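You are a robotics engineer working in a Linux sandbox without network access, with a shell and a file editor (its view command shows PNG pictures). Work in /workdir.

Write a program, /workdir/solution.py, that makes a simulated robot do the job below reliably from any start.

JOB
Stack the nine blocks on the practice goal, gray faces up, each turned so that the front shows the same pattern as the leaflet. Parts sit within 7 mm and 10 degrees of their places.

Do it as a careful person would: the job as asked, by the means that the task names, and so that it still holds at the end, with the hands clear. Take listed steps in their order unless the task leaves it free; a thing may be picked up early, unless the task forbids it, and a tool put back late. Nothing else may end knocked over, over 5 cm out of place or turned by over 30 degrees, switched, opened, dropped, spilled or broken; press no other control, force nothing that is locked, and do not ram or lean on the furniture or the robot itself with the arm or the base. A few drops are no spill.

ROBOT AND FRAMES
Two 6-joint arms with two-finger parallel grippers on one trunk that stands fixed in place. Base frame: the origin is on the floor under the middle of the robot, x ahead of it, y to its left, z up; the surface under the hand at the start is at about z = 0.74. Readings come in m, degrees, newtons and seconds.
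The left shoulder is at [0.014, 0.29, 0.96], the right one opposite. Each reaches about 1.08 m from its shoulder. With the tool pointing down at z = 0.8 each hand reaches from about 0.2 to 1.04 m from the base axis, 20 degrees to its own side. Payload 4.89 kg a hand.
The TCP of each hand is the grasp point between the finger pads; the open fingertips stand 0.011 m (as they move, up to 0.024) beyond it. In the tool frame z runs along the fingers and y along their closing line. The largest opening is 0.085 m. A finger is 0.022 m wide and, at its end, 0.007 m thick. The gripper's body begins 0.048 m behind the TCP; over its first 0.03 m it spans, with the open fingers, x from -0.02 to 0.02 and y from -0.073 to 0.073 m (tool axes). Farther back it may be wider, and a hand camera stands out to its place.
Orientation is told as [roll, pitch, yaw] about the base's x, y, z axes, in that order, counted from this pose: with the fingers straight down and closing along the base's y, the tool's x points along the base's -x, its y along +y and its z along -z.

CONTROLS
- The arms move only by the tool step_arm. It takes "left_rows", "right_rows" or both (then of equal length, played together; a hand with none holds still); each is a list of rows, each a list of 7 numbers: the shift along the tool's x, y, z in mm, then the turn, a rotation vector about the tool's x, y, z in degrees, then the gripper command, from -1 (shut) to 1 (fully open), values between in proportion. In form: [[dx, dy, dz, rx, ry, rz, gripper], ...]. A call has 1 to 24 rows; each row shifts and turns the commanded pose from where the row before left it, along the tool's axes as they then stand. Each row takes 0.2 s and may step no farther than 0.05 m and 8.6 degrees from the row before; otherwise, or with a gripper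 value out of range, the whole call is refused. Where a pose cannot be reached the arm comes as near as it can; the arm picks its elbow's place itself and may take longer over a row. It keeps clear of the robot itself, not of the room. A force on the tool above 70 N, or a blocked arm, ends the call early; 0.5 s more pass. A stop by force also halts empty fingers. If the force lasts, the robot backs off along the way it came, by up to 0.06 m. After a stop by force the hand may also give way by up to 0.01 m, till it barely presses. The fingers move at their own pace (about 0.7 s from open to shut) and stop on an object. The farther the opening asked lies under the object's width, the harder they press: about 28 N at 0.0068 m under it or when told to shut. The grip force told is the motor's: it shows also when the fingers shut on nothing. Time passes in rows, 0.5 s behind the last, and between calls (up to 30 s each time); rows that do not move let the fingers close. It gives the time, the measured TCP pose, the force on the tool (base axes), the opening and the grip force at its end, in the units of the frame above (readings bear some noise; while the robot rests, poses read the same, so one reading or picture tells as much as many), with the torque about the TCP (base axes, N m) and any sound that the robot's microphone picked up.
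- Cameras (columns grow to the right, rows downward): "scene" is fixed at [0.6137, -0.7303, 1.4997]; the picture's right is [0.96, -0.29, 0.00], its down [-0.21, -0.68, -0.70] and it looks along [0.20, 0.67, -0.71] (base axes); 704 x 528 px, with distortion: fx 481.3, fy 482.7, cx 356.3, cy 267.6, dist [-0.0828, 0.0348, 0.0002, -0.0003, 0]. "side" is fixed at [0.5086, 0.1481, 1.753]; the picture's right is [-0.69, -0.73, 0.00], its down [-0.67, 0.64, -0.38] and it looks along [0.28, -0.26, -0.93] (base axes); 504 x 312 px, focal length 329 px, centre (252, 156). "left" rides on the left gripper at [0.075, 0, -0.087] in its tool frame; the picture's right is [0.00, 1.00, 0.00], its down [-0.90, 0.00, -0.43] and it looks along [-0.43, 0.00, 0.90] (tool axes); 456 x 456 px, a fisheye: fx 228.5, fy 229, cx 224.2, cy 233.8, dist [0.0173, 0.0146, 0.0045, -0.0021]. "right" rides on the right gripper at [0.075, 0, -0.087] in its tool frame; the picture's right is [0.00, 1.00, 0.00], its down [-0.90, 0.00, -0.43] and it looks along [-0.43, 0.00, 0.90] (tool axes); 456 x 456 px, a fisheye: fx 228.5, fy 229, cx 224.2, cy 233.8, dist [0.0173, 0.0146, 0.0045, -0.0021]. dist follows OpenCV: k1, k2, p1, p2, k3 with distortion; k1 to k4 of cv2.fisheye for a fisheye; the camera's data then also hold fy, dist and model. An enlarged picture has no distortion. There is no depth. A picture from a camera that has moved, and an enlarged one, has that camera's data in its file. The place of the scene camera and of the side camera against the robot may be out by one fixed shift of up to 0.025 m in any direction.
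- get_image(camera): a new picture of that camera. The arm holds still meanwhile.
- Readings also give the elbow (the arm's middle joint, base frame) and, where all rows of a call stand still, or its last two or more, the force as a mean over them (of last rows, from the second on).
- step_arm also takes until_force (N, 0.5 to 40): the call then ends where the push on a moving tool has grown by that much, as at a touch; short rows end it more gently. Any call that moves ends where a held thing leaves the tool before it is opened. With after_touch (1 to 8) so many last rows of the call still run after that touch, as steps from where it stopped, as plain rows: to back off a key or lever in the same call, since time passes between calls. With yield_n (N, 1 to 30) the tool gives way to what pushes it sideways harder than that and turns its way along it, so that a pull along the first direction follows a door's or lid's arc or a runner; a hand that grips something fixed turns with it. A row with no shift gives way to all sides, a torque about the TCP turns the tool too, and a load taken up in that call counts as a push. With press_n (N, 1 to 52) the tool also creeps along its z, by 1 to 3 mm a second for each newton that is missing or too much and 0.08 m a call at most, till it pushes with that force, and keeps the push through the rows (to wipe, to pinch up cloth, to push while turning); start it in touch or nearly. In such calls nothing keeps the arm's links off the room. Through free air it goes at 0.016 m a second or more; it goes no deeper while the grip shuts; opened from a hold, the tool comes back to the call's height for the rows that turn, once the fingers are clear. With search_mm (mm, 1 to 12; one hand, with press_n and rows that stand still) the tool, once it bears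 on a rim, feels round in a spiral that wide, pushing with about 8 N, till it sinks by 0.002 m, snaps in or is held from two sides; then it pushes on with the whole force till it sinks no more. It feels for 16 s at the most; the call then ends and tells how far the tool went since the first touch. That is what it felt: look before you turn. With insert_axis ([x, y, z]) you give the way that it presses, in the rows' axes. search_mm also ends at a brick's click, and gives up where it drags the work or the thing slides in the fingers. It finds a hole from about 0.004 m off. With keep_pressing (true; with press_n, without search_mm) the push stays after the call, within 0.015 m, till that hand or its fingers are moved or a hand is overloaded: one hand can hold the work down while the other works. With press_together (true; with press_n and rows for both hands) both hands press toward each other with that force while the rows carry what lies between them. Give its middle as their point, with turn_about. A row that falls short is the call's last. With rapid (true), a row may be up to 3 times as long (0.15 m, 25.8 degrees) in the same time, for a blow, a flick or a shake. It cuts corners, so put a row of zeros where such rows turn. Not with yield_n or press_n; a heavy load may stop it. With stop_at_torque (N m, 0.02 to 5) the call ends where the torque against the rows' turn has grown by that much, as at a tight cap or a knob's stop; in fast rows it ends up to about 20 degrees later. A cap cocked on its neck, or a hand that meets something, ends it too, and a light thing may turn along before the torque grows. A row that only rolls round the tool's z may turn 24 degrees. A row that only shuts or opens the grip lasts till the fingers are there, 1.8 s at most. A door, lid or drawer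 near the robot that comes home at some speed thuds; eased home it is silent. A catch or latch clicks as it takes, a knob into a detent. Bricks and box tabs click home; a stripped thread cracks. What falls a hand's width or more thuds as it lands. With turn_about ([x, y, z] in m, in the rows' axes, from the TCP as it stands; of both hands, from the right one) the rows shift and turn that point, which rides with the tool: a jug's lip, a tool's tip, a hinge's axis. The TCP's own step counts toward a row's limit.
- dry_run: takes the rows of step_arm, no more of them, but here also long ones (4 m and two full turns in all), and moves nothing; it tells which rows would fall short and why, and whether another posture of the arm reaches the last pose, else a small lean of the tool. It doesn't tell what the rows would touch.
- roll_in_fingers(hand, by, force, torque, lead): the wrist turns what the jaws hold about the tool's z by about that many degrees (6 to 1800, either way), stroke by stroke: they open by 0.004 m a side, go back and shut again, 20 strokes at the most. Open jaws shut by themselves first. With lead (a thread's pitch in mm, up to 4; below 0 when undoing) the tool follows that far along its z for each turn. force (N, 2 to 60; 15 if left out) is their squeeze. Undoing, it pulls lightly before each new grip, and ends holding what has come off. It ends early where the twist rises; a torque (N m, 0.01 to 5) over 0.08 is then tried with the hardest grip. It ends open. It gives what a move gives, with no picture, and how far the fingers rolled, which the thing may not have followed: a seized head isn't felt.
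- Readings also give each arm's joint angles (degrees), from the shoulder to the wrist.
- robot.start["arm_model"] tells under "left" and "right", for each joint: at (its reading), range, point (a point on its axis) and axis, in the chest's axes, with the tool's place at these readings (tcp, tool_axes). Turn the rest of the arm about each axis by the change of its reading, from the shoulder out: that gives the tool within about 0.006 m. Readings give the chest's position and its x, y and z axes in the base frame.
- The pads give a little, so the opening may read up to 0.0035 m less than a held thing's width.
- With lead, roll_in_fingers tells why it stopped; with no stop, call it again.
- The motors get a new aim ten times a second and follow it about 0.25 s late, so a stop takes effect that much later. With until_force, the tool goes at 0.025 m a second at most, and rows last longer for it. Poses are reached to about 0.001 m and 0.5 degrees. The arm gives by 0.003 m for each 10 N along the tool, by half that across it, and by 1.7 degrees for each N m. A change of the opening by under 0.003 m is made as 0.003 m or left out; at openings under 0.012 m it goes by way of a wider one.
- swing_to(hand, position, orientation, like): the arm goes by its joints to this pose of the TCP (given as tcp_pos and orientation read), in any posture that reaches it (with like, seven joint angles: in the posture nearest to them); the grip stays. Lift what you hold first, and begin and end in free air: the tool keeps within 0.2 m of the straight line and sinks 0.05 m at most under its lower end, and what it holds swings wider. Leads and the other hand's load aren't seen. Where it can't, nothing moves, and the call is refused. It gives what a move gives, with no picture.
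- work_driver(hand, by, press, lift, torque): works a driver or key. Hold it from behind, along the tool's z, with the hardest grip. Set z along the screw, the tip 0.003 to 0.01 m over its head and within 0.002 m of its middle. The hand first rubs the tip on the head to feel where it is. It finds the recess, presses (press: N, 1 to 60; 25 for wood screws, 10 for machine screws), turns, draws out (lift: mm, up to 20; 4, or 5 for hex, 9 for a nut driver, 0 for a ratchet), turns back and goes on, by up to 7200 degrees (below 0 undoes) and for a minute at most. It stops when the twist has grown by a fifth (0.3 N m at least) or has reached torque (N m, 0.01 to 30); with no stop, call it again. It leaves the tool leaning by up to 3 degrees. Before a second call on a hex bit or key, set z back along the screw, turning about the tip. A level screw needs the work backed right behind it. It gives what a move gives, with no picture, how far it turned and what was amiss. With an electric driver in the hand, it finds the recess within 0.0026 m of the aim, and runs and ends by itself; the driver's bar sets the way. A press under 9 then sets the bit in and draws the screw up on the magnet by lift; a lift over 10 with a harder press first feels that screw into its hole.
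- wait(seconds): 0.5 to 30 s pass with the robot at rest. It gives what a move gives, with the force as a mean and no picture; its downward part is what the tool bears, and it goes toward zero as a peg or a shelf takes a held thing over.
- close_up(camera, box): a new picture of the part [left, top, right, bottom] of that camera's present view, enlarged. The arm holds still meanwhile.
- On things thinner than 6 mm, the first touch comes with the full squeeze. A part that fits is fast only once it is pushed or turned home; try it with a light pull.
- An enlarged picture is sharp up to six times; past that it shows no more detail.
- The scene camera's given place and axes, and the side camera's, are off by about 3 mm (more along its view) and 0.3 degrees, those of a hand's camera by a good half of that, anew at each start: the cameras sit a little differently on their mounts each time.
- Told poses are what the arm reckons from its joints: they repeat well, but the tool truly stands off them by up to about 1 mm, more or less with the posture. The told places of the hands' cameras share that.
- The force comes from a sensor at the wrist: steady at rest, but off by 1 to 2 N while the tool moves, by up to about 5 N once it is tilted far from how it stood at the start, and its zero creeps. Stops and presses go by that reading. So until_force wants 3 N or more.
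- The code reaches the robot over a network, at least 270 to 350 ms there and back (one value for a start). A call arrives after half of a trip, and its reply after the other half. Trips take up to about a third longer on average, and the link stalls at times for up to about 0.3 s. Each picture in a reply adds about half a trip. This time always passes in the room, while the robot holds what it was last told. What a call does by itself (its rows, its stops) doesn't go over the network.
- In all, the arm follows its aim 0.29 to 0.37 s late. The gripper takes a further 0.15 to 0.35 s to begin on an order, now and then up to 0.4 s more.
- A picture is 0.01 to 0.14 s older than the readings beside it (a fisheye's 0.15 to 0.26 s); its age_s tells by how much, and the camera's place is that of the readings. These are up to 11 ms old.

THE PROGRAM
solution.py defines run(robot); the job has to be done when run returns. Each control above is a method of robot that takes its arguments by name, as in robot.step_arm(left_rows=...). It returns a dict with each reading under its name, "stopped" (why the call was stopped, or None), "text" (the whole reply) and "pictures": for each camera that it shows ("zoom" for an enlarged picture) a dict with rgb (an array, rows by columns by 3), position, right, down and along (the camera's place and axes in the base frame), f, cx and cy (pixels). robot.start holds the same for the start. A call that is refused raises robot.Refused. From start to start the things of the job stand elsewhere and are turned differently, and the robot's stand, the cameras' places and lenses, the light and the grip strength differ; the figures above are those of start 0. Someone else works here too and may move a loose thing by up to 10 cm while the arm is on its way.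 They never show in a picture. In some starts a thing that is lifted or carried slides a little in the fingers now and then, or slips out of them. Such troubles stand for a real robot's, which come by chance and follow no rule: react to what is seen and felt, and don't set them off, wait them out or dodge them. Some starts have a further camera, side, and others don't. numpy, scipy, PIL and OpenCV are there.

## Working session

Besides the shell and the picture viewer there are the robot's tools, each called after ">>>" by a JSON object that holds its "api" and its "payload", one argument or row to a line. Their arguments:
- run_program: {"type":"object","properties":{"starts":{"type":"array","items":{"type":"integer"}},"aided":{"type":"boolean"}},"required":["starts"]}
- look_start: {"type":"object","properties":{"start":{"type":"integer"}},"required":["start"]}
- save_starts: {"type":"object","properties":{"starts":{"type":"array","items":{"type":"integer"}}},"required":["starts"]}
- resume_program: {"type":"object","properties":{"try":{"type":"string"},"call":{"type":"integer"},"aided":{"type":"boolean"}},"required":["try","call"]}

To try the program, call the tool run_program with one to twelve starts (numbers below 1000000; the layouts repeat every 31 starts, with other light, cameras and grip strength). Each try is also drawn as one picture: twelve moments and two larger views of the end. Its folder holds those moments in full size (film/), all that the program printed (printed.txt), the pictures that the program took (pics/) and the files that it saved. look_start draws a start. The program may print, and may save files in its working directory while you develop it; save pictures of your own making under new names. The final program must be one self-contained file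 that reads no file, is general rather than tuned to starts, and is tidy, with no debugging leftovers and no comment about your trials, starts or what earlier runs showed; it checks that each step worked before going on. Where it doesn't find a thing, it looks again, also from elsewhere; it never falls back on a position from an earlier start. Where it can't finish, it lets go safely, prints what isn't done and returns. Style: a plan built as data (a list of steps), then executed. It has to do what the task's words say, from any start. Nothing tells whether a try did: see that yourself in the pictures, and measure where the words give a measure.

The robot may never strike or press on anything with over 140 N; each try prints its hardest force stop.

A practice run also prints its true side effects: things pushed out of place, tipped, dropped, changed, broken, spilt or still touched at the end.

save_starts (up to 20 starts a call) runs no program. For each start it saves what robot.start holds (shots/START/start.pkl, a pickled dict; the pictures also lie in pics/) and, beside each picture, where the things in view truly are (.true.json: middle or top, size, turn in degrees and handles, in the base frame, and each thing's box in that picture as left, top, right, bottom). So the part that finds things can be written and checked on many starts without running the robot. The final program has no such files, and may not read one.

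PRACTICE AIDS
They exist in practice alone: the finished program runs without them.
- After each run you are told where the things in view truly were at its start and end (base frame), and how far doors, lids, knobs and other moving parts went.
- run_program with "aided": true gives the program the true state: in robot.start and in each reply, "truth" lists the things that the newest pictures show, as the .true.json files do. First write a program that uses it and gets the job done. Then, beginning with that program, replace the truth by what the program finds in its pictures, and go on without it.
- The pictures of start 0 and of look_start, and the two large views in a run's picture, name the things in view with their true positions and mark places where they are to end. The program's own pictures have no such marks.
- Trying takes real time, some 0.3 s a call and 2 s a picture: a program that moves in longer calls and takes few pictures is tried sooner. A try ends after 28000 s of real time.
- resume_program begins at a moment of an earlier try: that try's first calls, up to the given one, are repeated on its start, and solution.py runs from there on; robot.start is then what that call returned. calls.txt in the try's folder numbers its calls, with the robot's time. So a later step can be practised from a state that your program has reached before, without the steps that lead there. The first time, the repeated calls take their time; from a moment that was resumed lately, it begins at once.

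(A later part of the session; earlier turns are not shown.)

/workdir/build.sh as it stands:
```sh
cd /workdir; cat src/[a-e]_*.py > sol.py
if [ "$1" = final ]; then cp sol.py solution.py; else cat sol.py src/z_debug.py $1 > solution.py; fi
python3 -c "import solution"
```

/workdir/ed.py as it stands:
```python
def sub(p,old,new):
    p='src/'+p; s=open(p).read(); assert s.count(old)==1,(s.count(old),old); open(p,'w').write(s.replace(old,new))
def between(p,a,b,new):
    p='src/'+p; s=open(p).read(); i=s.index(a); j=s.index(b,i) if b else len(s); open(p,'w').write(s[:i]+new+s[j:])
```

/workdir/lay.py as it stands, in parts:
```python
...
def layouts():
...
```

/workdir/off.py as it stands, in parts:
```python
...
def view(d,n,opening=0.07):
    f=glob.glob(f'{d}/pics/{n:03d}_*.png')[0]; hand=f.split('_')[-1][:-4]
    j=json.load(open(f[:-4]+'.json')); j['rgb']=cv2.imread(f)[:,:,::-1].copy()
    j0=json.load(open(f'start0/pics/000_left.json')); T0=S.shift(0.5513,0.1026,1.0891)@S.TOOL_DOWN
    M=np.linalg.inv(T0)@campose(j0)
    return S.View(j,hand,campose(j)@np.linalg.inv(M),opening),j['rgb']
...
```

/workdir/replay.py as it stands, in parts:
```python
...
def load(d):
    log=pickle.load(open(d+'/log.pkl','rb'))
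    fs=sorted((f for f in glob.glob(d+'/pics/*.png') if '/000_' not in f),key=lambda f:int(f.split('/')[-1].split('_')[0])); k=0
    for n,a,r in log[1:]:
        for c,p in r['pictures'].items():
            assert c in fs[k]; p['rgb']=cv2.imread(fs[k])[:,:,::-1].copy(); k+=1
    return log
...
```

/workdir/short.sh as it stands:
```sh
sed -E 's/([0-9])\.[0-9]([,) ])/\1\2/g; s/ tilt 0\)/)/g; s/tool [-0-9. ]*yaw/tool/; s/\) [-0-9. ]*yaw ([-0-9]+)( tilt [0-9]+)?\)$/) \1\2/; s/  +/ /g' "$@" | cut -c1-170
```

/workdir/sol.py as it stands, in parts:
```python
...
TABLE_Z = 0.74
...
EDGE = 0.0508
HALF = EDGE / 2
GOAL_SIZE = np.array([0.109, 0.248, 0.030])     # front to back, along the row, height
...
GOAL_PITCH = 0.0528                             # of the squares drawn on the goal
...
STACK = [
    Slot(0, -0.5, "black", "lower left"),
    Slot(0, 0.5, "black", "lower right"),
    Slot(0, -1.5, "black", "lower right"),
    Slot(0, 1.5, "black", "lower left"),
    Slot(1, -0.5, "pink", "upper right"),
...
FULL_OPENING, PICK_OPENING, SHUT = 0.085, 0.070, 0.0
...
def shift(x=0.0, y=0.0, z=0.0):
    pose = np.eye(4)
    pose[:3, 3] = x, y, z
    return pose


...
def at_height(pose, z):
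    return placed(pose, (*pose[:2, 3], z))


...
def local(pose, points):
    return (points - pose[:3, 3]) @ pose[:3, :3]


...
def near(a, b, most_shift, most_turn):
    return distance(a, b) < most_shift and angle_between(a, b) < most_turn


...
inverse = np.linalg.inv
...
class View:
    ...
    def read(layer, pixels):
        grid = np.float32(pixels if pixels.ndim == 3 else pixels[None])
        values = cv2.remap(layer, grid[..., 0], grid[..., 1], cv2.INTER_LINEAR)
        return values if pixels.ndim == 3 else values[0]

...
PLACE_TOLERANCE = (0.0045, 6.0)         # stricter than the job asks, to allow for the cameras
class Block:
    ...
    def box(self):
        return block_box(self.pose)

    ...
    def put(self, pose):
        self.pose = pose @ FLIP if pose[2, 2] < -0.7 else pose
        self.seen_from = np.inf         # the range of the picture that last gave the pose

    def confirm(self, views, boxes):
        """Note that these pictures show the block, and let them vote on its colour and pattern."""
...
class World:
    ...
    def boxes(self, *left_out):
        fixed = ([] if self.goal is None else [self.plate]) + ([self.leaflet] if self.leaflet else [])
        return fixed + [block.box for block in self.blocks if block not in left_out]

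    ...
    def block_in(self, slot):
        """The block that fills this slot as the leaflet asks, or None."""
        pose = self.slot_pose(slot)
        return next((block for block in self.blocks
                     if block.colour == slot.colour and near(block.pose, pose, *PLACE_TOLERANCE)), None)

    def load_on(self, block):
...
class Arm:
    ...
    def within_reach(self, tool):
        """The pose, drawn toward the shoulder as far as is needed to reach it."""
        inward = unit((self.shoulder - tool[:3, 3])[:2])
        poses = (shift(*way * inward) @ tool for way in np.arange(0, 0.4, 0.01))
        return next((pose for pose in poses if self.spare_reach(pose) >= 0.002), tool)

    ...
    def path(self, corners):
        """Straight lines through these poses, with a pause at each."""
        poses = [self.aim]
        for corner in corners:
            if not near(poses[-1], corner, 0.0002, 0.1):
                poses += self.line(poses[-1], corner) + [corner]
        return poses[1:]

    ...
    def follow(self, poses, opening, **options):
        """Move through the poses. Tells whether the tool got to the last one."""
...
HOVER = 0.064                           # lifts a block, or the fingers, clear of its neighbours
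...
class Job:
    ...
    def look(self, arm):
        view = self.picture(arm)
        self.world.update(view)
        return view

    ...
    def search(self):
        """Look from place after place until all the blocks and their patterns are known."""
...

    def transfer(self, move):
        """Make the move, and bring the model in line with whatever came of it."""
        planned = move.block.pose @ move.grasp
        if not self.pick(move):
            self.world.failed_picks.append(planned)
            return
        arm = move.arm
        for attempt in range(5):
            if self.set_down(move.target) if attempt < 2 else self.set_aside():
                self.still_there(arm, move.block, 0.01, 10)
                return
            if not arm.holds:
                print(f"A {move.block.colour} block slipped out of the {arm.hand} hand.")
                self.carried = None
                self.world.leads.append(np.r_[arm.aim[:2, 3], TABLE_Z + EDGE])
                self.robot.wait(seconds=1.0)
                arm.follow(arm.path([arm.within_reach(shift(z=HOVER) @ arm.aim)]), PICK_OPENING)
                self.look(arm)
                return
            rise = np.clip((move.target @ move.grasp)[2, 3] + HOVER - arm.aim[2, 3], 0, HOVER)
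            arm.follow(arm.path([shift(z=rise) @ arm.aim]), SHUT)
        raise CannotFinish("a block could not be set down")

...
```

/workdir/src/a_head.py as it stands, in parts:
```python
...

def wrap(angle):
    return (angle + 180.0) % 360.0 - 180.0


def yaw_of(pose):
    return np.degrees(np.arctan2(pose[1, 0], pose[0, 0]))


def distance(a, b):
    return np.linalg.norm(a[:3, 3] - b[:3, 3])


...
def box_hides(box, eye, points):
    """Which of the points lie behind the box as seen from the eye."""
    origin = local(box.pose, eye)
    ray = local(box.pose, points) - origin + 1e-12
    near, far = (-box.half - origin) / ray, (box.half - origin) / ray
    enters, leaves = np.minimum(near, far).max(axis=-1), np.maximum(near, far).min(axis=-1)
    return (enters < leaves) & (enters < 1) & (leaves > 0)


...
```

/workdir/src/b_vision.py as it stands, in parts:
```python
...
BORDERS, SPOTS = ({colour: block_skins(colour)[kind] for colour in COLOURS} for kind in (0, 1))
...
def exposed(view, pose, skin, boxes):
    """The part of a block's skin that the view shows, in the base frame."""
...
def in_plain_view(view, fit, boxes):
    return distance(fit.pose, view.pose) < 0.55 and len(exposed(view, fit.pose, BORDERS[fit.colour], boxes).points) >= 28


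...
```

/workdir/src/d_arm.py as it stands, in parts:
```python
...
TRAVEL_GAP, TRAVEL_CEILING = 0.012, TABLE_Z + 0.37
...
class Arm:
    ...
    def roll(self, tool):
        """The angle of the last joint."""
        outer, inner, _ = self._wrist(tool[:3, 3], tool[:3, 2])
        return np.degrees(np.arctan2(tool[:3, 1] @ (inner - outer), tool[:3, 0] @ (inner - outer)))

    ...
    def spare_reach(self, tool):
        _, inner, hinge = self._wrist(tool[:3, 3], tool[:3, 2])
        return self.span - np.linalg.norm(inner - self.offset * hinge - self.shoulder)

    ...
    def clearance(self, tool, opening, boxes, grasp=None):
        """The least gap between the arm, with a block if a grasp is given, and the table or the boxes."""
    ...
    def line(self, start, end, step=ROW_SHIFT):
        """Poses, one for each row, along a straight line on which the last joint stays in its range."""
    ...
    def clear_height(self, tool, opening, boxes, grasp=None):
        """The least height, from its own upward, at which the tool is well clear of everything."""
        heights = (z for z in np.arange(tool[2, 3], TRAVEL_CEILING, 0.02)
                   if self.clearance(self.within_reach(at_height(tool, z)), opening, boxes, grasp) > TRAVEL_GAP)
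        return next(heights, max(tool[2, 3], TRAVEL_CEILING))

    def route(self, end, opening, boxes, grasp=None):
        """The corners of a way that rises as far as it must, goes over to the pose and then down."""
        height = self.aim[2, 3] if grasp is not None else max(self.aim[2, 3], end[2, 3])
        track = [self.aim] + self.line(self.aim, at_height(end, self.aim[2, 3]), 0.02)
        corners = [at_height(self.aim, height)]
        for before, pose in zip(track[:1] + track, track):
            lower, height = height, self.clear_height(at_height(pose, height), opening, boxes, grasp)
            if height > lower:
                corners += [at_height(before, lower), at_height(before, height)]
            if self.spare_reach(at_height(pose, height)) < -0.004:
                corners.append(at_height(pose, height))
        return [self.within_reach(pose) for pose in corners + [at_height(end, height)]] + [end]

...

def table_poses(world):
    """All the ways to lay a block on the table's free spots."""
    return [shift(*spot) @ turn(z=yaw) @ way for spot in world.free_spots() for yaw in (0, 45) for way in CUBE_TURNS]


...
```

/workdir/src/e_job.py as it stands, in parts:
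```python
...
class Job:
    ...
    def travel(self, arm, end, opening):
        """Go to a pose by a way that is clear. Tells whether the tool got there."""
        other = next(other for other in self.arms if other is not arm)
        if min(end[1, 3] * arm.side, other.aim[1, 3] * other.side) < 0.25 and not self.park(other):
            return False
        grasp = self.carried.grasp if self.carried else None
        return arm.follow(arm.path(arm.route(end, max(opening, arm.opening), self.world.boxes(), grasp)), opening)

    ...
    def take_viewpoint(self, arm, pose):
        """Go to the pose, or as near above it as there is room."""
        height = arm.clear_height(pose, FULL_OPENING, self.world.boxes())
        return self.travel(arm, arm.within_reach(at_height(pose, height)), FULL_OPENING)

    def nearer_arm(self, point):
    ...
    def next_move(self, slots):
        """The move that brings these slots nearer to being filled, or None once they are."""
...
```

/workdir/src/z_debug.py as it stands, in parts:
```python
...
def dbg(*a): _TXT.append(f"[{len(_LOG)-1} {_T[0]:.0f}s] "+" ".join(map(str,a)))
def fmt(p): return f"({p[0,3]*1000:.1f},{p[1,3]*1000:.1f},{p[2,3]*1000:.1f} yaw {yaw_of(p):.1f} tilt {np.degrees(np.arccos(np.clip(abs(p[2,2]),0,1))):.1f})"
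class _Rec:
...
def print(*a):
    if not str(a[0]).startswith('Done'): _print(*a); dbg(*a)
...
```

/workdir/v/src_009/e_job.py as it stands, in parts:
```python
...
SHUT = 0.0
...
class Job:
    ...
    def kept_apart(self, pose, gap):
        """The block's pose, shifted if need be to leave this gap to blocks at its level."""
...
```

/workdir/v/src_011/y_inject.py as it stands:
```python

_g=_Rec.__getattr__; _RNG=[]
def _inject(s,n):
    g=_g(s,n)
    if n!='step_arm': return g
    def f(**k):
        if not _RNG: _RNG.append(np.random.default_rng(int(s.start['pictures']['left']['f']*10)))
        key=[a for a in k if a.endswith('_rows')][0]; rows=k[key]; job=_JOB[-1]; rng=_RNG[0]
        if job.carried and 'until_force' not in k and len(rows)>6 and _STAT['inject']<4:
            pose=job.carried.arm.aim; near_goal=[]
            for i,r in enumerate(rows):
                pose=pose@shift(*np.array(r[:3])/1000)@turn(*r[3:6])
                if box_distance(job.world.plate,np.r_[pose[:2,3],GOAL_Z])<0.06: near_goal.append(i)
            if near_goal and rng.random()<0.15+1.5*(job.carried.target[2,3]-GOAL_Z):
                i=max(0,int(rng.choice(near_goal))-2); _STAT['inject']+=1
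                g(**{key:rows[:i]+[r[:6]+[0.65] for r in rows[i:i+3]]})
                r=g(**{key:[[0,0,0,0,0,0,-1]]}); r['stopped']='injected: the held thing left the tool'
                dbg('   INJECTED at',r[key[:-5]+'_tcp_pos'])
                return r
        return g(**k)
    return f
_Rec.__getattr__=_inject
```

```bash
cd /workdir && cat > e1.py <<'E'
from ed import *
sub('c_world.py','''        self.seen_from = np.inf         # the range of the picture that last gave the pose
''','''        self.seen_from = np.inf         # the range of the picture that last gave the pose
        self.dropped = False            # if so, it has to be set down anew wherever it has landed
''')
sub('c_world.py','''        return next((block for block in self.blocks
                     if block.colour == slot.colour and near(block.pose, pose, *PLACE_TOLERANCE)), None)
''','''        return next((block for block in self.blocks if block.colour == slot.colour and not block.dropped
                     and near(block.pose, pose, *PLACE_TOLERANCE)), None)
''')
between('e_job.py','''                print(f"A {move.block.colour} block slipped''','''                return
            rise =''','''                self.find_slipped()
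''')
sub('e_job.py','''    def transfer(self, move):''','''    def find_slipped(self):
        """Let the block that has left the fingers come to rest, and look for it."""
        arm, known = self.carried.arm, list(self.world.blocks)
        print(f"A {self.carried.block.colour} block slipped out of the {arm.hand} hand.")
        self.carried = None
        self.world.leads.append(np.r_[arm.aim[:2, 3], TABLE_Z + EDGE])
        self.robot.wait(seconds=1.0)
        arm.follow(arm.path([arm.within_reach(shift(z=HOVER) @ arm.aim)]), PICK_OPENING)
        self.look(arm)
        self.search()
        for block in self.world.blocks:
            block.dropped |= block not in known

    def transfer(self, move):''')
E
python3 e1.py; sh build.sh; python3 - <<'E'
import glob,pickle,os
for d in sorted(glob.glob('runs/01*_*')+glob.glob('runs/009_*')):
    if not os.path.exists(d+'/log.pkl'): continue
    T={(t['name'],*t['centre'],t['yaw']) for _,_,r in pickle.load(open(d+'/log.pkl','rb')) for t in r.get('truth',[]) if 'block' not in t['name']}
    if len(T)>1: print(d,T)
E
awk 'length>120{print FILENAME": "FNR}' src/[a-e]_*.py; python3 -m pyflakes sol.py 2>&1 | head; python3 - <<'E'
import ast,re,collections
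s=open('/workdir/sol.py').read(); t=ast.parse(s); c=collections.Counter(re.findall(r'\w+',s))
names={n.name for n in ast.walk(t) if isinstance(n,(ast.FunctionDef,ast.ClassDef))}|{n.id for n in ast.walk(t) if isinstance(n,ast.Name)}|{n.attr for n in ast.walk(t) if isinstance(n,ast.Attribute) and isinstance(n.ctx,ast.Store)}
print([n for n in names if c[n]<2 and not hasattr(__builtins__,n)])
E
```

```text
runs/010_start9 {('leaflet', 1.024, 0.251, 0.873, -86.0), ('leaflet', 1.021, 0.25, 0.873, -86.0), ('leaflet', 1.023, 0.251, 0.873, -86.0)}
src/b_vision.py: 410
python3.13: No module named pyflakes
['wrap', 'yaw_of', 'run']
```

```bash
cd /workdir && cat > e1.py <<'E'
from ed import *
between('a_head.py','def wrap(angle):','def distance(a, b):','')
sub('z_debug.py','def fmt(p):','def yaw_of(pose): return np.degrees(np.arctan2(pose[1, 0], pose[0, 0]))\ndef fmt(p):')
sub('b_vision.py','''    return distance(fit.pose, view.pose) < 0.55 and len(exposed(view, fit.pose, BORDERS[fit.colour], boxes).points) >= 28
''','''    borders = exposed(view, fit.pose, BORDERS[fit.colour], boxes)
    return distance(fit.pose, view.pose) < 0.55 and len(borders.points) >= 28
''')
sub('a_head.py','''    near, far = (-box.half - origin) / ray, (box.half - origin) / ray
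    enters, leaves = np.minimum(near, far).max(axis=-1), np.maximum(near, far).min(axis=-1)
''','''    low, high = (-box.half - origin) / ray, (box.half - origin) / ray
    enters, leaves = np.minimum(low, high).max(axis=-1), np.maximum(low, high).min(axis=-1)
''')
E
python3 e1.py; sed -i "s/_STAT\['inject'\]<4/_STAT['inject']<2/; s/rng.random()<0.15+1.5\*(job.carried.target\[2,3\]-GOAL_Z)/rng.random()<4*(job.carried.target[2,3]-GOAL_Z-0.02)/" src/y_inject.py; sh build.sh src/y_inject.py; cp -r src v/src_014
```

```text
(no output)
```

>>> {"api": "run_program", "payload": {
  "starts": [46,57,62,63,64,70,73,79],
  "aided": true
}}

```text
start 46: the program ran to its end; ended at 1123 s after 420 calls; force stops 0; side effects: practice block on the floor; picture: runs/014_start46/film.png
truly, at the start (base frame, m): black practice block middle [0.853, 0.433, 0.765], turned 111.0 degrees; black practice block middle [0.701, -0.125, 0.765], turned -168.0 degrees; black practice block middle [0.708, -0.348, 0.765], turned -32.0 degrees; black practice block middle [0.942, 0.218, 0.765], turned -140.0 degrees; pink practice block middle [0.939, 0.342, 0.765], turned 157.0 degrees; pink practice block middle [0.764, 0.18, 0.765], turned -47.0 degrees; pink practice block middle [0.961, -0.336, 0.765], turned -85.0 degrees; pink practice block middle [0.784, 0.294, 0.765], turned -96.0 degrees; black practice block middle [0.808, -0.195, 0.765], turned 176.0 degrees
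truly, at the end (base frame, m): black practice block middle [0.865, 0.077, 0.795], turned 0.0 degrees; black practice block middle [0.864, 0.026, 0.795], turned 180.0 degrees; black practice block middle [0.864, -0.079, 0.795], turned 180.0 degrees; black practice block middle [0.945, 0.221, 0.765], turned -138.0 degrees; pink practice block middle [0.865, 0.026, 0.897], turned 0.0 degrees; pink practice block middle [0.866, 0.026, 0.846], turned -89.0 degrees; pink practice block middle [0.866, -0.026, 0.846], turned 90.0 degrees; pink practice block middle [0.366, 0.007, 0.029], turned 161.0 degrees; black practice block middle [0.865, -0.026, 0.795], turned 0.0 degrees; leaflet middle [1.099, 0.327, 0.873], turned -90.0 degrees
A pink block slipped out of the left hand.
A pink block slipped out of the left hand.
Traceback (most recent call last):
  File "solution.py", line 1423, in run
    try: _run(_Rec(robot))
         ~~~~^^^^^^^^^^^^^
  File "solution.py", line 1342, in run
    step.action(job, *step.arguments)
    ~~~~~~~~~~~^^^^^^^^^^^^^^^^^^^^^^
  File "solution.py", line 1295, in fill
    self.search()
    ~~~~~~~~~~~^^
  File "solution.py", line 1115, in search
    if self.take_viewpoint(arm, pose):
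       ~~~~~~~~~~~~~~~~~~~^^^^^^^^^^^
  File "solution.py", line 1090, in take_viewpoint
    return self.travel(arm, arm.within_reach(at_height(pose, height)), FULL_OPENING)
           ~~~~~~~~~~~^^^^^^^^^^^^^^^^^^^^^^^^^^^^^^^^^^^^^^^^^^^^^^^^^^^^^^^^^^^^^^
  File "solution.py", line 1380, in g
    return after(self,lambda:f(self,*a,**k),*a)
  File "solution.py", line 1401, in _travel
    r=call()
  File "solution.py", line 1380, in <lambda>
    return after(self,lambda:f(self,*a,**k),*a)
                             ~^^^^^^^^^^^^^
  File "solution.py", line 1080, in travel
    return arm.follow(arm.path(arm.route(end, max(opening, arm.opening), self.world.boxes(), grasp)), opening)
           ~~~~~~~~~~^^^^^^^^^^^^^^^^^^^^^^^^^^^^^^^^^^^^^^^^^^^^^^^^^^^^^^^^^^^^^^^^^^^^^^^^^^^^^^^^^^^^^^^^^
  File "solution.py", line 935, in follow
    self.reading = self.robot.step_arm(**{self.hand + "_rows": np.round(rows, 4).tolist()}, **options)
                   ~~~~~~~~~~~~~~~~~~~^^^^^^^^^^^^^^^^^^^^^^^^^^^^^^^^^^^^^^^^^^^^^^^^^^^^^^^^^^^^^^^^
  File "solution.py", line 1453, in f
    return g(**k)
  File "solution.py", line 1368, in g
    if len(_LOG)>420: raise RuntimeError('too many calls')
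                      ^^^^^^^^^^^^^^^^^^^^^^^^^^^^^^^^^^^^
RuntimeError: too many calls

goal (864.8,-0.1,770.0 yaw -0.2 tilt 0.0) {'moves': 11, 'inject': 2, 'travelfail': 2, 'set_down fail': 2, 'gone': 1, 'slides': 1} cpu 217

start 57: the program ran to its end; ended at 613 s after 250 calls; force stops 0; side effects: none; picture: runs/014_start57/film.png
truly, at the start (base frame, m): black practice block middle [0.863, 0.287, 0.765], turned 178.0 degrees; black practice block middle [0.738, -0.183, 0.765], turned -161.0 degrees; black practice block middle [0.759, -0.452, 0.765], turned 177.0 degrees; black practice block middle [0.93, 0.118, 0.765], turned -176.0 degrees; pink practice block middle [0.915, 0.203, 0.765], turned -180.0 degrees; pink practice block middle [0.724, 0.025, 0.765], turned -93.0 degrees; pink practice block middle [1.017, -0.31, 0.765], turned 159.0 degrees; pink practice block middle [0.699, 0.112, 0.765], turned -74.0 degrees; black practice block middle [0.844, -0.31, 0.765], turned -30.0 degrees
truly, at the end (base frame, m): black practice block middle [0.865, -0.022, 0.795], turned 0.0 degrees; black practice block middle [0.864, -0.074, 0.795], turned 180.0 degrees; black practice block middle [0.865, -0.179, 0.795], turned 180.0 degrees; black practice block middle [0.865, -0.1, 0.948], turned 90.0 degrees; pink practice block middle [0.865, -0.073, 0.897], turned 0.0 degrees; pink practice block middle [0.865, -0.074, 0.846], turned -90.0 degrees; pink practice block middle [0.865, -0.127, 0.897], turned -180.0 degrees; pink practice block middle [0.865, -0.127, 0.846], turned 90.0 degrees; black practice block middle [0.865, -0.126, 0.795], turned 0.0 degrees
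A pink block slipped out of the right hand.
A pink block slipped out of the right hand.
goal (865.2,-100.7,770.0 yaw 0.1 tilt 0.0) {'moves': 14, 'inject': 2, 'travelfail': 2, 'set_down fail': 2} cpu 60

start 62: the program ran to its end; ended at 609 s after 239 calls; force stops 0; side effects: none; picture: runs/014_start62/film.png
truly, at the start (base frame, m): black practice block middle [0.891, 0.296, 0.765], turned -103.0 degrees; black practice block middle [0.694, -0.209, 0.765], turned 36.0 degrees; black practice block middle [0.754, -0.425, 0.765], turned -49.0 degrees; black practice block middle [0.864, 0.094, 0.765], turned 170.0 degrees; pink practice block middle [0.87, 0.175, 0.765], turned 152.0 degrees; pink practice block middle [0.703, 0.124, 0.765], turned 28.0 degrees; pink practice block middle [0.972, -0.337, 0.765], turned -14.0 degrees; pink practice block middle [0.709, 0.215, 0.765], turned -132.0 degrees; black practice block middle [0.884, -0.354, 0.765], turned -13.0 degrees
truly, at the end (base frame, m): black practice block middle [0.815, -0.101, 0.948], turned 91.0 degrees; black practice block middle [0.815, -0.074, 0.795], turned 180.0 degrees; black practice block middle [0.816, -0.127, 0.795], turned 0.0 degrees; black practice block middle [0.816, -0.02, 0.795], turned 0.0 degrees; pink practice block middle [0.815, -0.072, 0.897], turned 0.0 degrees; pink practice block middle [0.815, -0.074, 0.846], turned -90.0 degrees; pink practice block middle [0.815, -0.127, 0.846], turned 90.0 degrees; pink practice block middle [0.815, -0.127, 0.897], turned 180.0 degrees; black practice block middle [0.815, -0.18, 0.795], turned -180.0 degrees
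A pink block slipped out of the right hand.
A pink block slipped out of the right hand.
A pink block slipped out of the right hand.
goal (815.3,-100.2,770.0 yaw -0.0 tilt 0.0) {'gone': 1, 'moves': 14, 'inject': 2, 'travelfail': 3, 'set_down fail': 3, 'slides': 1, 'still_there fail': 1, 'pick fail': 1} cpu 60

start 63: the program ran to its end; ended at 1211 s after 420 calls; force stops 0; side effects: practice block on the floor; practice block is still touched; picture: runs/014_start63/film.png
truly, at the start (base frame, m): black practice block middle [0.736, 0.463, 0.765], turned -60.0 degrees; black practice block middle [0.644, -0.072, 0.765], turned -85.0 degrees; black practice block middle [0.724, -0.155, 0.765], turned 106.0 degrees; black practice block middle [0.821, 0.262, 0.765], turned -143.0 degrees; pink practice block middle [0.911, 0.357, 0.765], turned -172.0 degrees; pink practice block middle [0.698, 0.165, 0.765], turned -153.0 degrees; pink practice block middle [0.722, -0.276, 0.765], turned -128.0 degrees; pink practice block middle [0.676, 0.32, 0.765], turned -106.0 degrees; black practice block middle [0.832, -0.192, 0.765], turned 8.0 degrees; leaflet middle [1.089, 0.389, 0.873], turned -92.0 degrees
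truly, at the end (base frame, m): black practice block middle [0.815, 0.13, 0.795], turned 0.0 degrees; black practice block middle [0.817, 0.025, 0.795], turned 0.0 degrees; black practice block middle [0.266, 0.173, 0.029], turned -63.0 degrees; black practice block middle [0.815, 0.077, 0.795], turned 180.0 degrees; pink practice block middle [0.815, 0.024, 0.846], turned 90.0 degrees; pink practice block middle [0.815, 0.076, 0.846], turned -90.0 degrees; pink practice block middle [0.722, -0.276, 0.765], turned -128.0 degrees; pink practice block middle [0.676, 0.319, 0.829], turned -106.0 degrees; black practice block middle [0.815, -0.03, 0.795], turned -180.0 degrees; leaflet middle [1.089, 0.389, 0.873], turned -92.0 degrees
d.
A black block slipped out of the left hand.
Traceback (most recent call last):
  File "solution.py", line 1423, in run
    try: _run(_Rec(robot))
         ~~~~^^^^^^^^^^^^^
  File "solution.py", line 1342, in run
    step.action(job, *step.arguments)
    ~~~~~~~~~~~^^^^^^^^^^^^^^^^^^^^^^
  File "solution.py", line 1299, in fill
    self.transfer(move)
    ~~~~~~~~~~~~~^^^^^^
  File "solution.py", line 1380, in g
    return after(self,lambda:f(self,*a,**k),*a)
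  File "solution.py", line 1384, in _transfer
    r=call()
  File "solution.py", line 1380, in <lambda>
    return after(self,lambda:f(self,*a,**k),*a)
                             ~^^^^^^^^^^^^^
  File "solution.py", line 1228, in transfer
    if self.set_down(move.target) if attempt < 2 else self.set_aside():
       ~~~~~~~~~~~~~^^^^^^^^^^^^^
  File "solution.py", line 1380, in g
    return after(self,lambda:f(self,*a,**k),*a)
  File "solution.py", line 1406, in f
    r=call()
  File "solution.py", line 1380, in <lambda>
    return after(self,lambda:f(self,*a,**k),*a)
                             ~^^^^^^^^^^^^^
  File "solution.py", line 1170, in set_down
    if not arm.holds or not self.travel(arm, above, SHUT):
                            ~~~~~~~~~~~^^^^^^^^^^^^^^^^^^
  File "solution.py", line 1380, in g
    return after(self,lambda:f(self,*a,**k),*a)
  File "solution.py", line 1401, in _travel
    r=call()
  File "solution.py", line 1380, in <lambda>
    return after(self,lambda:f(self,*a,**k),*a)
                             ~^^^^^^^^^^^^^
  File "solution.py", line 1080, in travel
    return arm.follow(arm.path(arm.route(end, max(opening, arm.opening), self.world.boxes(), grasp)), opening)
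           ~~~~~~~~~~^^^^^^^^^^^^^^^^^^^^^^^^^^^^^^^^^^^^^^^^^^^^^^^^^^^^^^^^^^^^^^^^^^^^^^^^^^^^^^^^^^^^^^^^^
  File "solution.py", line 935, in follow
    self.reading = self.robot.step_arm(**{self.hand + "_rows": np.round(rows, 4).tolist()}, **options)
                   ~~~~~~~~~~~~~~~~~~~^^^^^^^^^^^^^^^^^^^^^^^^^^^^^^^^^^^^^^^^^^^^^^^^^^^^^^^^^^^^^^^^
  File "solution.py", line 1449, in f
    g(**{key:rows[:i]+[r[:6]+[0.65] for r in rows[i:i+3]]})
    ~^^^^^^^^^^^^^^^^^^^^^^^^^^^^^^^^^^^^^^^^^^^^^^^^^^^^^^
  File "solution.py", line 1368, in g
    if len(_LOG)>420: raise RuntimeError('too many calls')
                      ^^^^^^^^^^^^^^^^^^^^^^^^^^^^^^^^^^^^
RuntimeError: too many calls

goal (815.1,49.5,770.0 yaw -0.0 tilt 0.0) {'moves': 9, 'travelfail': 3, 'set_down fail': 3, 'inject': 2} cpu 239

start 64: the program ran to its end; ended at 1114 s after 420 calls; force stops 0; side effects: practice block on the floor; picture: runs/014_start64/film.png
truly, at the start (base frame, m): black practice block middle [0.724, 0.274, 0.765], turned -72.0 degrees; black practice block middle [0.681, -0.181, 0.765], turned -20.0 degrees; black practice block middle [0.73, -0.278, 0.765], turned 54.0 degrees; black practice block middle [0.942, 0.242, 0.765], turned 37.0 degrees; pink practice block middle [0.942, 0.371, 0.765], turned 24.0 degrees; pink practice block middle [0.855, 0.211, 0.765], turned 163.0 degrees; pink practice block middle [0.996, -0.351, 0.765], turned 117.0 degrees; pink practice block middle [0.83, 0.338, 0.765], turned 26.0 degrees; black practice block middle [0.845, -0.252, 0.765], turned 19.0 degrees
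truly, at the end (base frame, m): black practice block middle [0.865, 0.026, 0.795], turned -180.0 degrees; black practice block middle [0.866, -0.028, 0.795], turned 1.0 degrees; black practice block middle [0.73, -0.278, 0.765], turned 54.0 degrees; black practice block middle [0.865, 0.079, 0.795], turned 0.0 degrees; pink practice block middle [0.437, -0.024, 0.029], turned 50.0 degrees; pink practice block middle [0.866, 0.027, 0.846], turned -90.0 degrees; pink practice block middle [0.864, -0.027, 0.846], turned 90.0 degrees; pink practice block middle [0.711, 0.181, 0.765], turned -45.0 degrees; black practice block middle [0.865, -0.079, 0.795], turned -180.0 degrees; leaflet middle [1.158, 0.327, 0.873], turned -87.0 degrees
A pink block slipped out of the left hand.
A pink block slipped out of the left hand.
Traceback (most recent call last):
  File "solution.py", line 1423, in run
    try: _run(_Rec(robot))
         ~~~~^^^^^^^^^^^^^
  File "solution.py", line 1342, in run
    step.action(job, *step.arguments)
    ~~~~~~~~~~~^^^^^^^^^^^^^^^^^^^^^^
  File "solution.py", line 1295, in fill
    self.search()
    ~~~~~~~~~~~^^
  File "solution.py", line 1116, in search
    self.look(arm)
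    ~~~~~~~~~^^^^^
  File "solution.py", line 1070, in look
    view = self.picture(arm)
  File "solution.py", line 1064, in picture
    picture = self.robot.get_image(camera=arm.hand)["pictures"][arm.hand]
              ~~~~~~~~~~~~~~~~~~~~^^^^^^^^^^^^^^^^^
  File "solution.py", line 1368, in g
    if len(_LOG)>420: raise RuntimeError('too many calls')
                      ^^^^^^^^^^^^^^^^^^^^^^^^^^^^^^^^^^^^
RuntimeError: too many calls

goal (864.9,-0.1,770.0 yaw 0.1 tilt 0.0) {'moves': 14, 'still_there fail': 2, 'pick fail': 2, 'inject': 2, 'travelfail': 2, 'set_down fail': 2} cpu 206

start 70: the program ran to its end; ended at 701 s after 282 calls; force stops 0; side effects: none; picture: runs/014_start70/film.png
truly, at the start (base frame, m): black practice block middle [0.715, 0.403, 0.765], turned 22.0 degrees; black practice block middle [0.729, -0.177, 0.765], turned -7.0 degrees; black practice block middle [0.817, -0.346, 0.765], turned 76.0 degrees; black practice block middle [0.878, 0.249, 0.765], turned -172.0 degrees; pink practice block middle [0.974, 0.327, 0.765], turned -129.0 degrees; pink practice block middle [0.768, 0.224, 0.765], turned -85.0 degrees; pink practice block middle [1.025, -0.286, 0.765], turned 174.0 degrees; pink practice block middle [0.693, 0.233, 0.765], turned -87.0 degrees; black practice block middle [0.902, -0.217, 0.765], turned 22.0 degrees
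truly, at the end (base frame, m): black practice block middle [0.864, 0.079, 0.795], turned 0.0 degrees; black practice block middle [0.865, -0.027, 0.795], turned 0.0 degrees; black practice block middle [0.865, 0.0, 0.948], turned 90.0 degrees; black practice block middle [0.864, 0.027, 0.795], turned 180.0 degrees; pink practice block middle [0.865, -0.026, 0.846], turned 90.0 degrees; pink practice block middle [0.864, 0.027, 0.846], turned -90.0 degrees; pink practice block middle [0.865, -0.028, 0.897], turned 180.0 degrees; pink practice block middle [0.864, 0.027, 0.897], turned -90.0 degrees; black practice block middle [0.864, -0.079, 0.795], turned -180.0 degrees
A black block slipped out of the left hand.
A pink block slipped out of the left hand.
A pink block slipped out of the left hand.
A pink block slipped out of the right hand.
goal (864.6,-0.2,770.0 yaw 0.1 tilt 0.0) {'moves': 18, 'travelfail': 4, 'set_down fail': 4, 'still_there fail': 3, 'pick fail': 3, 'slides': 2, 'inject': 2} cpu 90

start 73: the program ran to its end; ended at 808 s after 329 calls; force stops 0; side effects: none; picture: runs/014_start73/film.png
truly, at the start (base frame, m): black practice block middle [0.86, 0.455, 0.765], turned 101.0 degrees; black practice block middle [0.731, -0.133, 0.765], turned 4.0 degrees; black practice block middle [0.811, -0.235, 0.765], turned 64.0 degrees; black practice block middle [0.901, 0.23, 0.765], turned -147.0 degrees; pink practice block middle [0.9, 0.334, 0.765], turned -176.0 degrees; pink practice block middle [0.808, 0.236, 0.765], turned -96.0 degrees; pink practice block middle [0.974, -0.347, 0.765], turned 112.0 degrees; pink practice block middle [0.725, 0.31, 0.765], turned -78.0 degrees; black practice block middle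 [1.006, -0.147, 0.765], turned -4.0 degrees
truly, at the end (base frame, m): black practice block middle [0.865, 0.08, 0.795], turned 0.0 degrees; black practice block middle [0.865, -0.027, 0.795], turned 0.0 degrees; black practice block middle [0.865, -0.078, 0.795], turned -180.0 degrees; black practice block middle [0.865, 0.027, 0.795], turned -180.0 degrees; pink practice block middle [0.865, 0.027, 0.846], turned -90.0 degrees; pink practice block middle [0.865, 0.026, 0.897], turned -90.0 degrees; pink practice block middle [0.865, -0.027, 0.846], turned 90.0 degrees; pink practice block middle [0.865, -0.026, 0.897], turned -180.0 degrees; black practice block middle [0.865, 0.0, 0.948], turned 90.0 degrees
A black block slipped out of the left hand.
A pink block slipped out of the left hand.
A pink block slipped out of the left hand.
A pink block slipped out of the left hand.
A pink block slipped out of the right hand.
A pink block slipped out of the right hand.
goal (864.7,-0.1,770.0 yaw 0.2 tilt 0.0) {'moves': 22, 'still_there fail': 2, 'pick fail': 2, 'travelfail': 6, 'set_down fail': 6, 'inject': 2, 'slides': 3} cpu 84

start 79: the program ran to its end; ended at 522 s after 204 calls; force stops 0; side effects: none; picture: runs/014_start79/film.png
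truly, at the start (base frame, m): black practice block middle [0.797, 0.445, 0.765], turned -147.0 degrees; black practice block middle [0.727, -0.265, 0.765], turned -94.0 degrees; black practice block middle [0.712, -0.4, 0.765], turned 69.0 degrees; black practice block middle [0.847, 0.138, 0.765], turned -9.0 degrees; pink practice block middle [0.83, 0.265, 0.765], turned 180.0 degrees; pink practice block middle [0.629, 0.072, 0.765], turned -105.0 degrees; pink practice block middle [0.816, -0.329, 0.765], turned 95.0 degrees; pink practice block middle [0.762, 0.177, 0.765], turned -76.0 degrees; black practice block middle [0.95, -0.159, 0.765], turned 102.0 degrees
truly, at the end (base frame, m): black practice block middle [0.816, 0.03, 0.795], turned 0.0 degrees; black practice block middle [0.814, -0.025, 0.795], turned 180.0 degrees; black practice block middle [0.815, -0.077, 0.795], turned 0.0 degrees; black practice block middle [0.815, -0.05, 0.948], turned 90.0 degrees; pink practice block middle [0.814, -0.077, 0.897], turned -180.0 degrees; pink practice block middle [0.814, -0.023, 0.846], turned -90.0 degrees; pink practice block middle [0.815, -0.077, 0.846], turned 90.0 degrees; pink practice block middle [0.815, -0.025, 0.897], turned 0.0 degrees; black practice block middle [0.814, -0.13, 0.795], turned -180.0 degrees
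A pink block slipped out of the right hand.
A pink block slipped out of the left hand.
goal (814.5,-50.0,770.0 yaw -0.1 tilt 0.0) {'moves': 12, 'still_there fail': 1, 'pick fail': 1, 'inject': 2, 'travelfail': 2, 'set_down fail': 2} cpu 59
```

```bash
cd /workdir && for s in 46 63 64 57 62 70 73 79; do echo "== $s"; tail -n +10 runs/014_start$s/dbg.txt | grep -e INJ -e 'left the tool' -e '+ new' -e gone -e still_there | sh short.sh | sed 's/stopped in row//; s/the held thing left the tool//' | cut -c1-100; done
```

```text
== 46
[116 294s] INJECTED at [0.9003, 0.1517, 0.9136]
[123 307s] + new pink (847,168,765 yaw 35 tilt 90) True
[132 331s] INJECTED at [0.8376, 0.0651, 0.9747]
[137 339s] - gone black (864,78,795 yaw 0)
[139 344s] + new black (876,85,795 yaw -1) True
== 63
[71 213s]  1 (left hand):  [0.7256, -0.1505, 0.8348] 0 [-0, -0, -0.5] 
[74 216s] + new black (724,-155,765 yaw 105) True
[81 236s]  17 (left hand):  [0.7767, 0.0174, 0.9143] 0 [0, 0, -0.2] 
[351 1020s] INJECTED at [0.5736, -0.3967, 1.0002]
== 64
[96 242s] still_there failed
[98 247s] + new pink (867,262,765 yaw 166) True
[122 299s] INJECTED at [0.8466, 0.1587, 0.8847]
[127 309s] + new pink (813,177,765 yaw -52 tilt 90) True
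[151 363s] INJECTED at [0.8478, -0.0161, 0.9745]
[370 976s] still_there failed
[372 979s] + new pink (812,177,765 yaw -128 tilt 90) True
== 57
[112 282s] INJECTED at [0.7654, 0.0116, 0.8549]
[118 298s] + new pink (759,20,765 yaw -141) True
[161 405s] INJECTED at [0.8379, 0.0795, 0.834]
[167 420s] + new pink (822,82,765 yaw 49) True
== 62
[16 52s] + new pink (972,-336,765 yaw -12) True
[24 74s] + new black (890,295,765 yaw -103) True
[98 254s] INJECTED at [0.7552, 0.0315, 0.8536]
[104 269s] + new pink (740,56,765 yaw -11) True
[128 328s] INJECTED at [0.9042, -0.2527, 0.834]
[133 338s] + new pink (894,-270,765 yaw 37) True
[140 359s]  16 (right hand):  [0.7589, 0.0471, 0.8996] 0.0352 [-0, 0, -0.5] 
[146 374s] + new pink (811,74,768 yaw -73 tilt 87) True
[183 466s] still_there failed
[185 469s] + new pink (812,72,765 yaw -135 tilt 90) True
== 70
[39 129s]  12 (left hand):  [0.8652, 0.0267, 0.8645] 0.0183 [-0, 0, 0.1] 
[46 146s] + new black (854,19,795 yaw -171) True
[80 224s] still_there failed
[84 235s] + new black (783,397,765 yaw 25) True
[140 364s] INJECTED at [0.9246, 0.1618, 0.8743]
[145 372s] + new pink (890,191,765 yaw 168) True
[169 426s] INJECTED at [0.7656, 0.1444, 0.8338]
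[174 435s] + new pink (717,224,765 yaw -69 tilt 90) True
[182 459s]  6 (right hand):  [0.8924, -0.2029, 0.8326] 0 [1, 0, -1.2] 
[189 473s] + new pink (903,-227,765 yaw -155 tilt 90) True
[194 491s] still_there failed
[196 494s] + new pink (717,224,765 yaw -72 tilt 90) True
[230 580s] still_there failed
[232 582s] + new pink (902,-227,765 yaw -44 tilt 90) True
== 73
[51 143s] still_there failed
[53 150s] + new black (783,515,765 yaw 96) True
[60 169s]  4 (left hand):  [0.807, 0.3938, 0.8344] 0 [0, 0, 0.1] 
[65 177s] + new black (785,499,765 yaw 92) True
[105 277s] INJECTED at [0.8264, 0.1587, 0.8537]
[118 310s] + new pink (874,244,765 yaw 40 tilt 90) True
[125 328s]  10 (left hand):  [0.8017, 0.1499, 0.8561] 0.0243 [0, -0, 0.7] 
[130 338s] + new pink (858,177,765 yaw -0 tilt 90) True
[138 360s] INJECTED at [0.8786, 0.1606, 0.8944]
[143 368s] + new pink (884,207,816 yaw -108) True
[166 425s]  1 (right hand):  [0.9707, -0.3453, 0.8346] 0 [0, -0, -1.7] 
[169 429s] + new pink (973,-346,765 yaw 112) True
[191 478s]  6 (right hand):  [0.8552, -0.1821, 0.8548] 0.0365 [0, -1, -1.4] 
[196 488s] + new pink (898,-166,765 yaw 59) True
[231 574s] still_there failed
[233 576s] + new pink (770,260,765 yaw 18 tilt 90) True
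== 79
[40 120s] still_there failed
[42 127s] + new black (705,-313,765 yaw 68) True
[115 303s] INJECTED at [0.8149, -0.2086, 0.8544]
[120 314s] + new pink (815,-227,765 yaw 92) True
[144 375s] INJECTED at [0.7816, 0.1038, 0.8753]
[151 389s] + new pink (769,140,765 yaw -60) True
```

```bash
cd /workdir && diff -rq src v/src_014; cat > e1.py <<'E'
from ed import *
sub('d_arm.py','def table_poses(world):','''def detour(world, arm, end, grasp):
    """Waypoints that keep a carried block off the goal's long edges, from which it could bounce off the table."""
    in_tool = inverse(grasp)

    def waypoint(x, y):
        offset = (world.goal @ shift(x, y) - end @ in_tool)[:2, 3]
        return arm.clear_pose(at_height(shift(*offset) @ end, arm.aim[2, 3]), arm.opening, world.boxes(), grasp)

    def risk(waypoints):
        corners = local(world.goal, (np.array([arm.aim, *waypoints, end]) @ in_tool)[:, :3, 3])[:, :2]
        x, y = np.abs(np.linspace(corners[:-1], corners[1:], 40)).T
        over_edge = (x > 0.01) & (x < GOAL_SIZE[0] / 2 + HALF) & (y < 2 * GOAL_PITCH + HALF)
        lengths = np.linalg.norm(np.diff(corners, axis=0), axis=1)
        return np.sum(0.05 + lengths * (1 + 15 * over_edge.mean(axis=1)))

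    ways = [[]]
    for side in (-1, 1):
        row_end, corner = waypoint(0, side * 0.17), waypoint(-0.11, side * 0.15)
        ways += [[row_end], [corner], [corner, row_end], [row_end, corner]]
    return min(ways, key=risk)


def table_poses(world):''')
sub('d_arm.py','''    def route(self, end''','''    def clear_pose(self, tool, opening, boxes, grasp=None):
        """The pose, raised until it is clear and drawn in until it is within reach."""
        return self.within_reach(at_height(tool, self.clear_height(tool, opening, boxes, grasp)))

    def route(self, end''')
sub('e_job.py','''        height = arm.clear_height(pose, FULL_OPENING, self.world.boxes())
        return self.travel(arm, arm.within_reach(at_height(pose, height)), FULL_OPENING)
''','''        return self.travel(arm, arm.clear_pose(pose, FULL_OPENING, self.world.boxes()), FULL_OPENING)
''')
sub('e_job.py','''        if not arm.holds or not self.travel(arm, above, SHUT):
            return False
''','''        for pose in detour(self.world, arm, above, grasp) + [above]:
            if not arm.holds or not self.travel(arm, pose, SHUT):
                return False
''')
E
python3 e1.py; sh build.sh; cat > t32.py <<'E'
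# kinematic dry run of whole jobs: routes, clearance, way spent over the goal's long edges
from lay import *
import sys
tot=np.zeros(4)
for s,R,make in list(layouts())[int(sys.argv[1])::2]:
    j=Job(R); w=j.world=make(); out=[]
    for slot in STACK:
        for _ in range(4):
            m=j.next_move(STACK[:STACK.index(slot)+1])
            if m is None: break
            arm=m.arm; w.blocks.remove(m.block); res=[]
            for use in (0,1):
                arm.aim=shift(z=HOVER)@m.block.pose@m.grasp; arm.reading={arm.hand+'_width':EDGE}
                above=shift(z=HOVER)@w.kept_apart(m.target,TRAVEL_GAP+0.003)@m.grasp
                way=detour(w,arm,above,m.grasp) if use else []; P=[arm.aim]
                for p in way+[above]:
                    for c in arm.route(p,EDGE,w.boxes(),m.grasp): P+=arm.line(P[-1],c,0.008)
                    arm.aim=p
                B=local(w.goal,(np.array(P)@inverse(m.grasp))[:,:3,3]); d=np.linalg.norm(np.diff(B,axis=0),axis=1); x,y,_=abs(B[1:]).T
                res+=[d.sum(),d[(x>0.012)&(x<0.07)&(y<0.125)].sum()]
            gap=min(arm.clearance(p,EDGE,w.boxes(),m.grasp) for p in P); reach=min(arm.spare_reach(p) for p in P); roll=max(abs(arm.roll(p)) for p in P)
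            tot+=res; out.append(f"{len(way)}"+(f'e{res[3]*100:.0f}' if res[3]>0.015 else '')+(f'g{gap*1000:.0f}' if gap<0.005 else '')+(f'r{reach*1000:.0f}' if reach<-0.005 else '')+(f'R{roll:.0f}' if roll>170 else ''))
            m.block.put(m.target); w.blocks.append(m.block)
    print(s,*out,flush=True)
print(tot)
E
(OMP_NUM_THREADS=1 timeout 550 python3 t32.py 0 & OMP_NUM_THREADS=1 timeout 550 python3 t32.py 1; wait)
```

```text
0 1 1 1 1 1 1 1 2 1
1 0 1 2 0 1 1 1 1 1
2 1 1 1 0 0 1e5 1 1 1
3 1 1 2 0 1 1e5 1 1 0 2
4 1 1 0 1 2 1 1 1e3 1
5 2 1 1 1 0 2 1 1 1
6 1 1 1 1 1 2 1 1 1
8 0 1 1 1 1 1e5 1 0 1 1
7 1 1 1e8 0 2 2 1 1 0 2 0 1
10 0 1 0 1 2 2 1 1 1
9 1 1 1 0 1 1 0 1 1
11 1 1 0 1 1 1e5 1 1 1
12 1 0 1 0 2 1e4 0 0 0 1e10 0 1e15
13 1 1 1 1 1 1 1 1 1
14 1 1 1 0 1 1 1 0 2 0 1
15 2 1 0 1 2 1e5 1 0 1 1
16 1 2 1 1 1 1 0 0 2 1
17 1 1 0 1 1 0 1 0 1
19 1 1 0 1 1 1 0 1 0
18 1 1 1 0 1 1 1 1 0 1 1
21 1 1 2 1 1 2 0 1 1
20 1 1 1 0 1 2 1 1 1
23 0 2 0 1 2 1 1 0 1
22 1 1 0 1 2 0 1 1 0
25 1 2 0 1 1 1 1 1 1
24 1 1 0 1 0 2 1 0 1 1 1
27 1 0 1 1 2 0 1 1 1
29 1 0 1 1 1 0 1 1e3 1
[50.451 11.88  60.144  0.247]
26 2 1 0 1 2 2 0 1 0 1 0 1
28 1 1 1 0 1 0 1 1 1
30 2 1 1 1 1 1 1 1 0
[56.312 12.521 65.762  0.413]
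```

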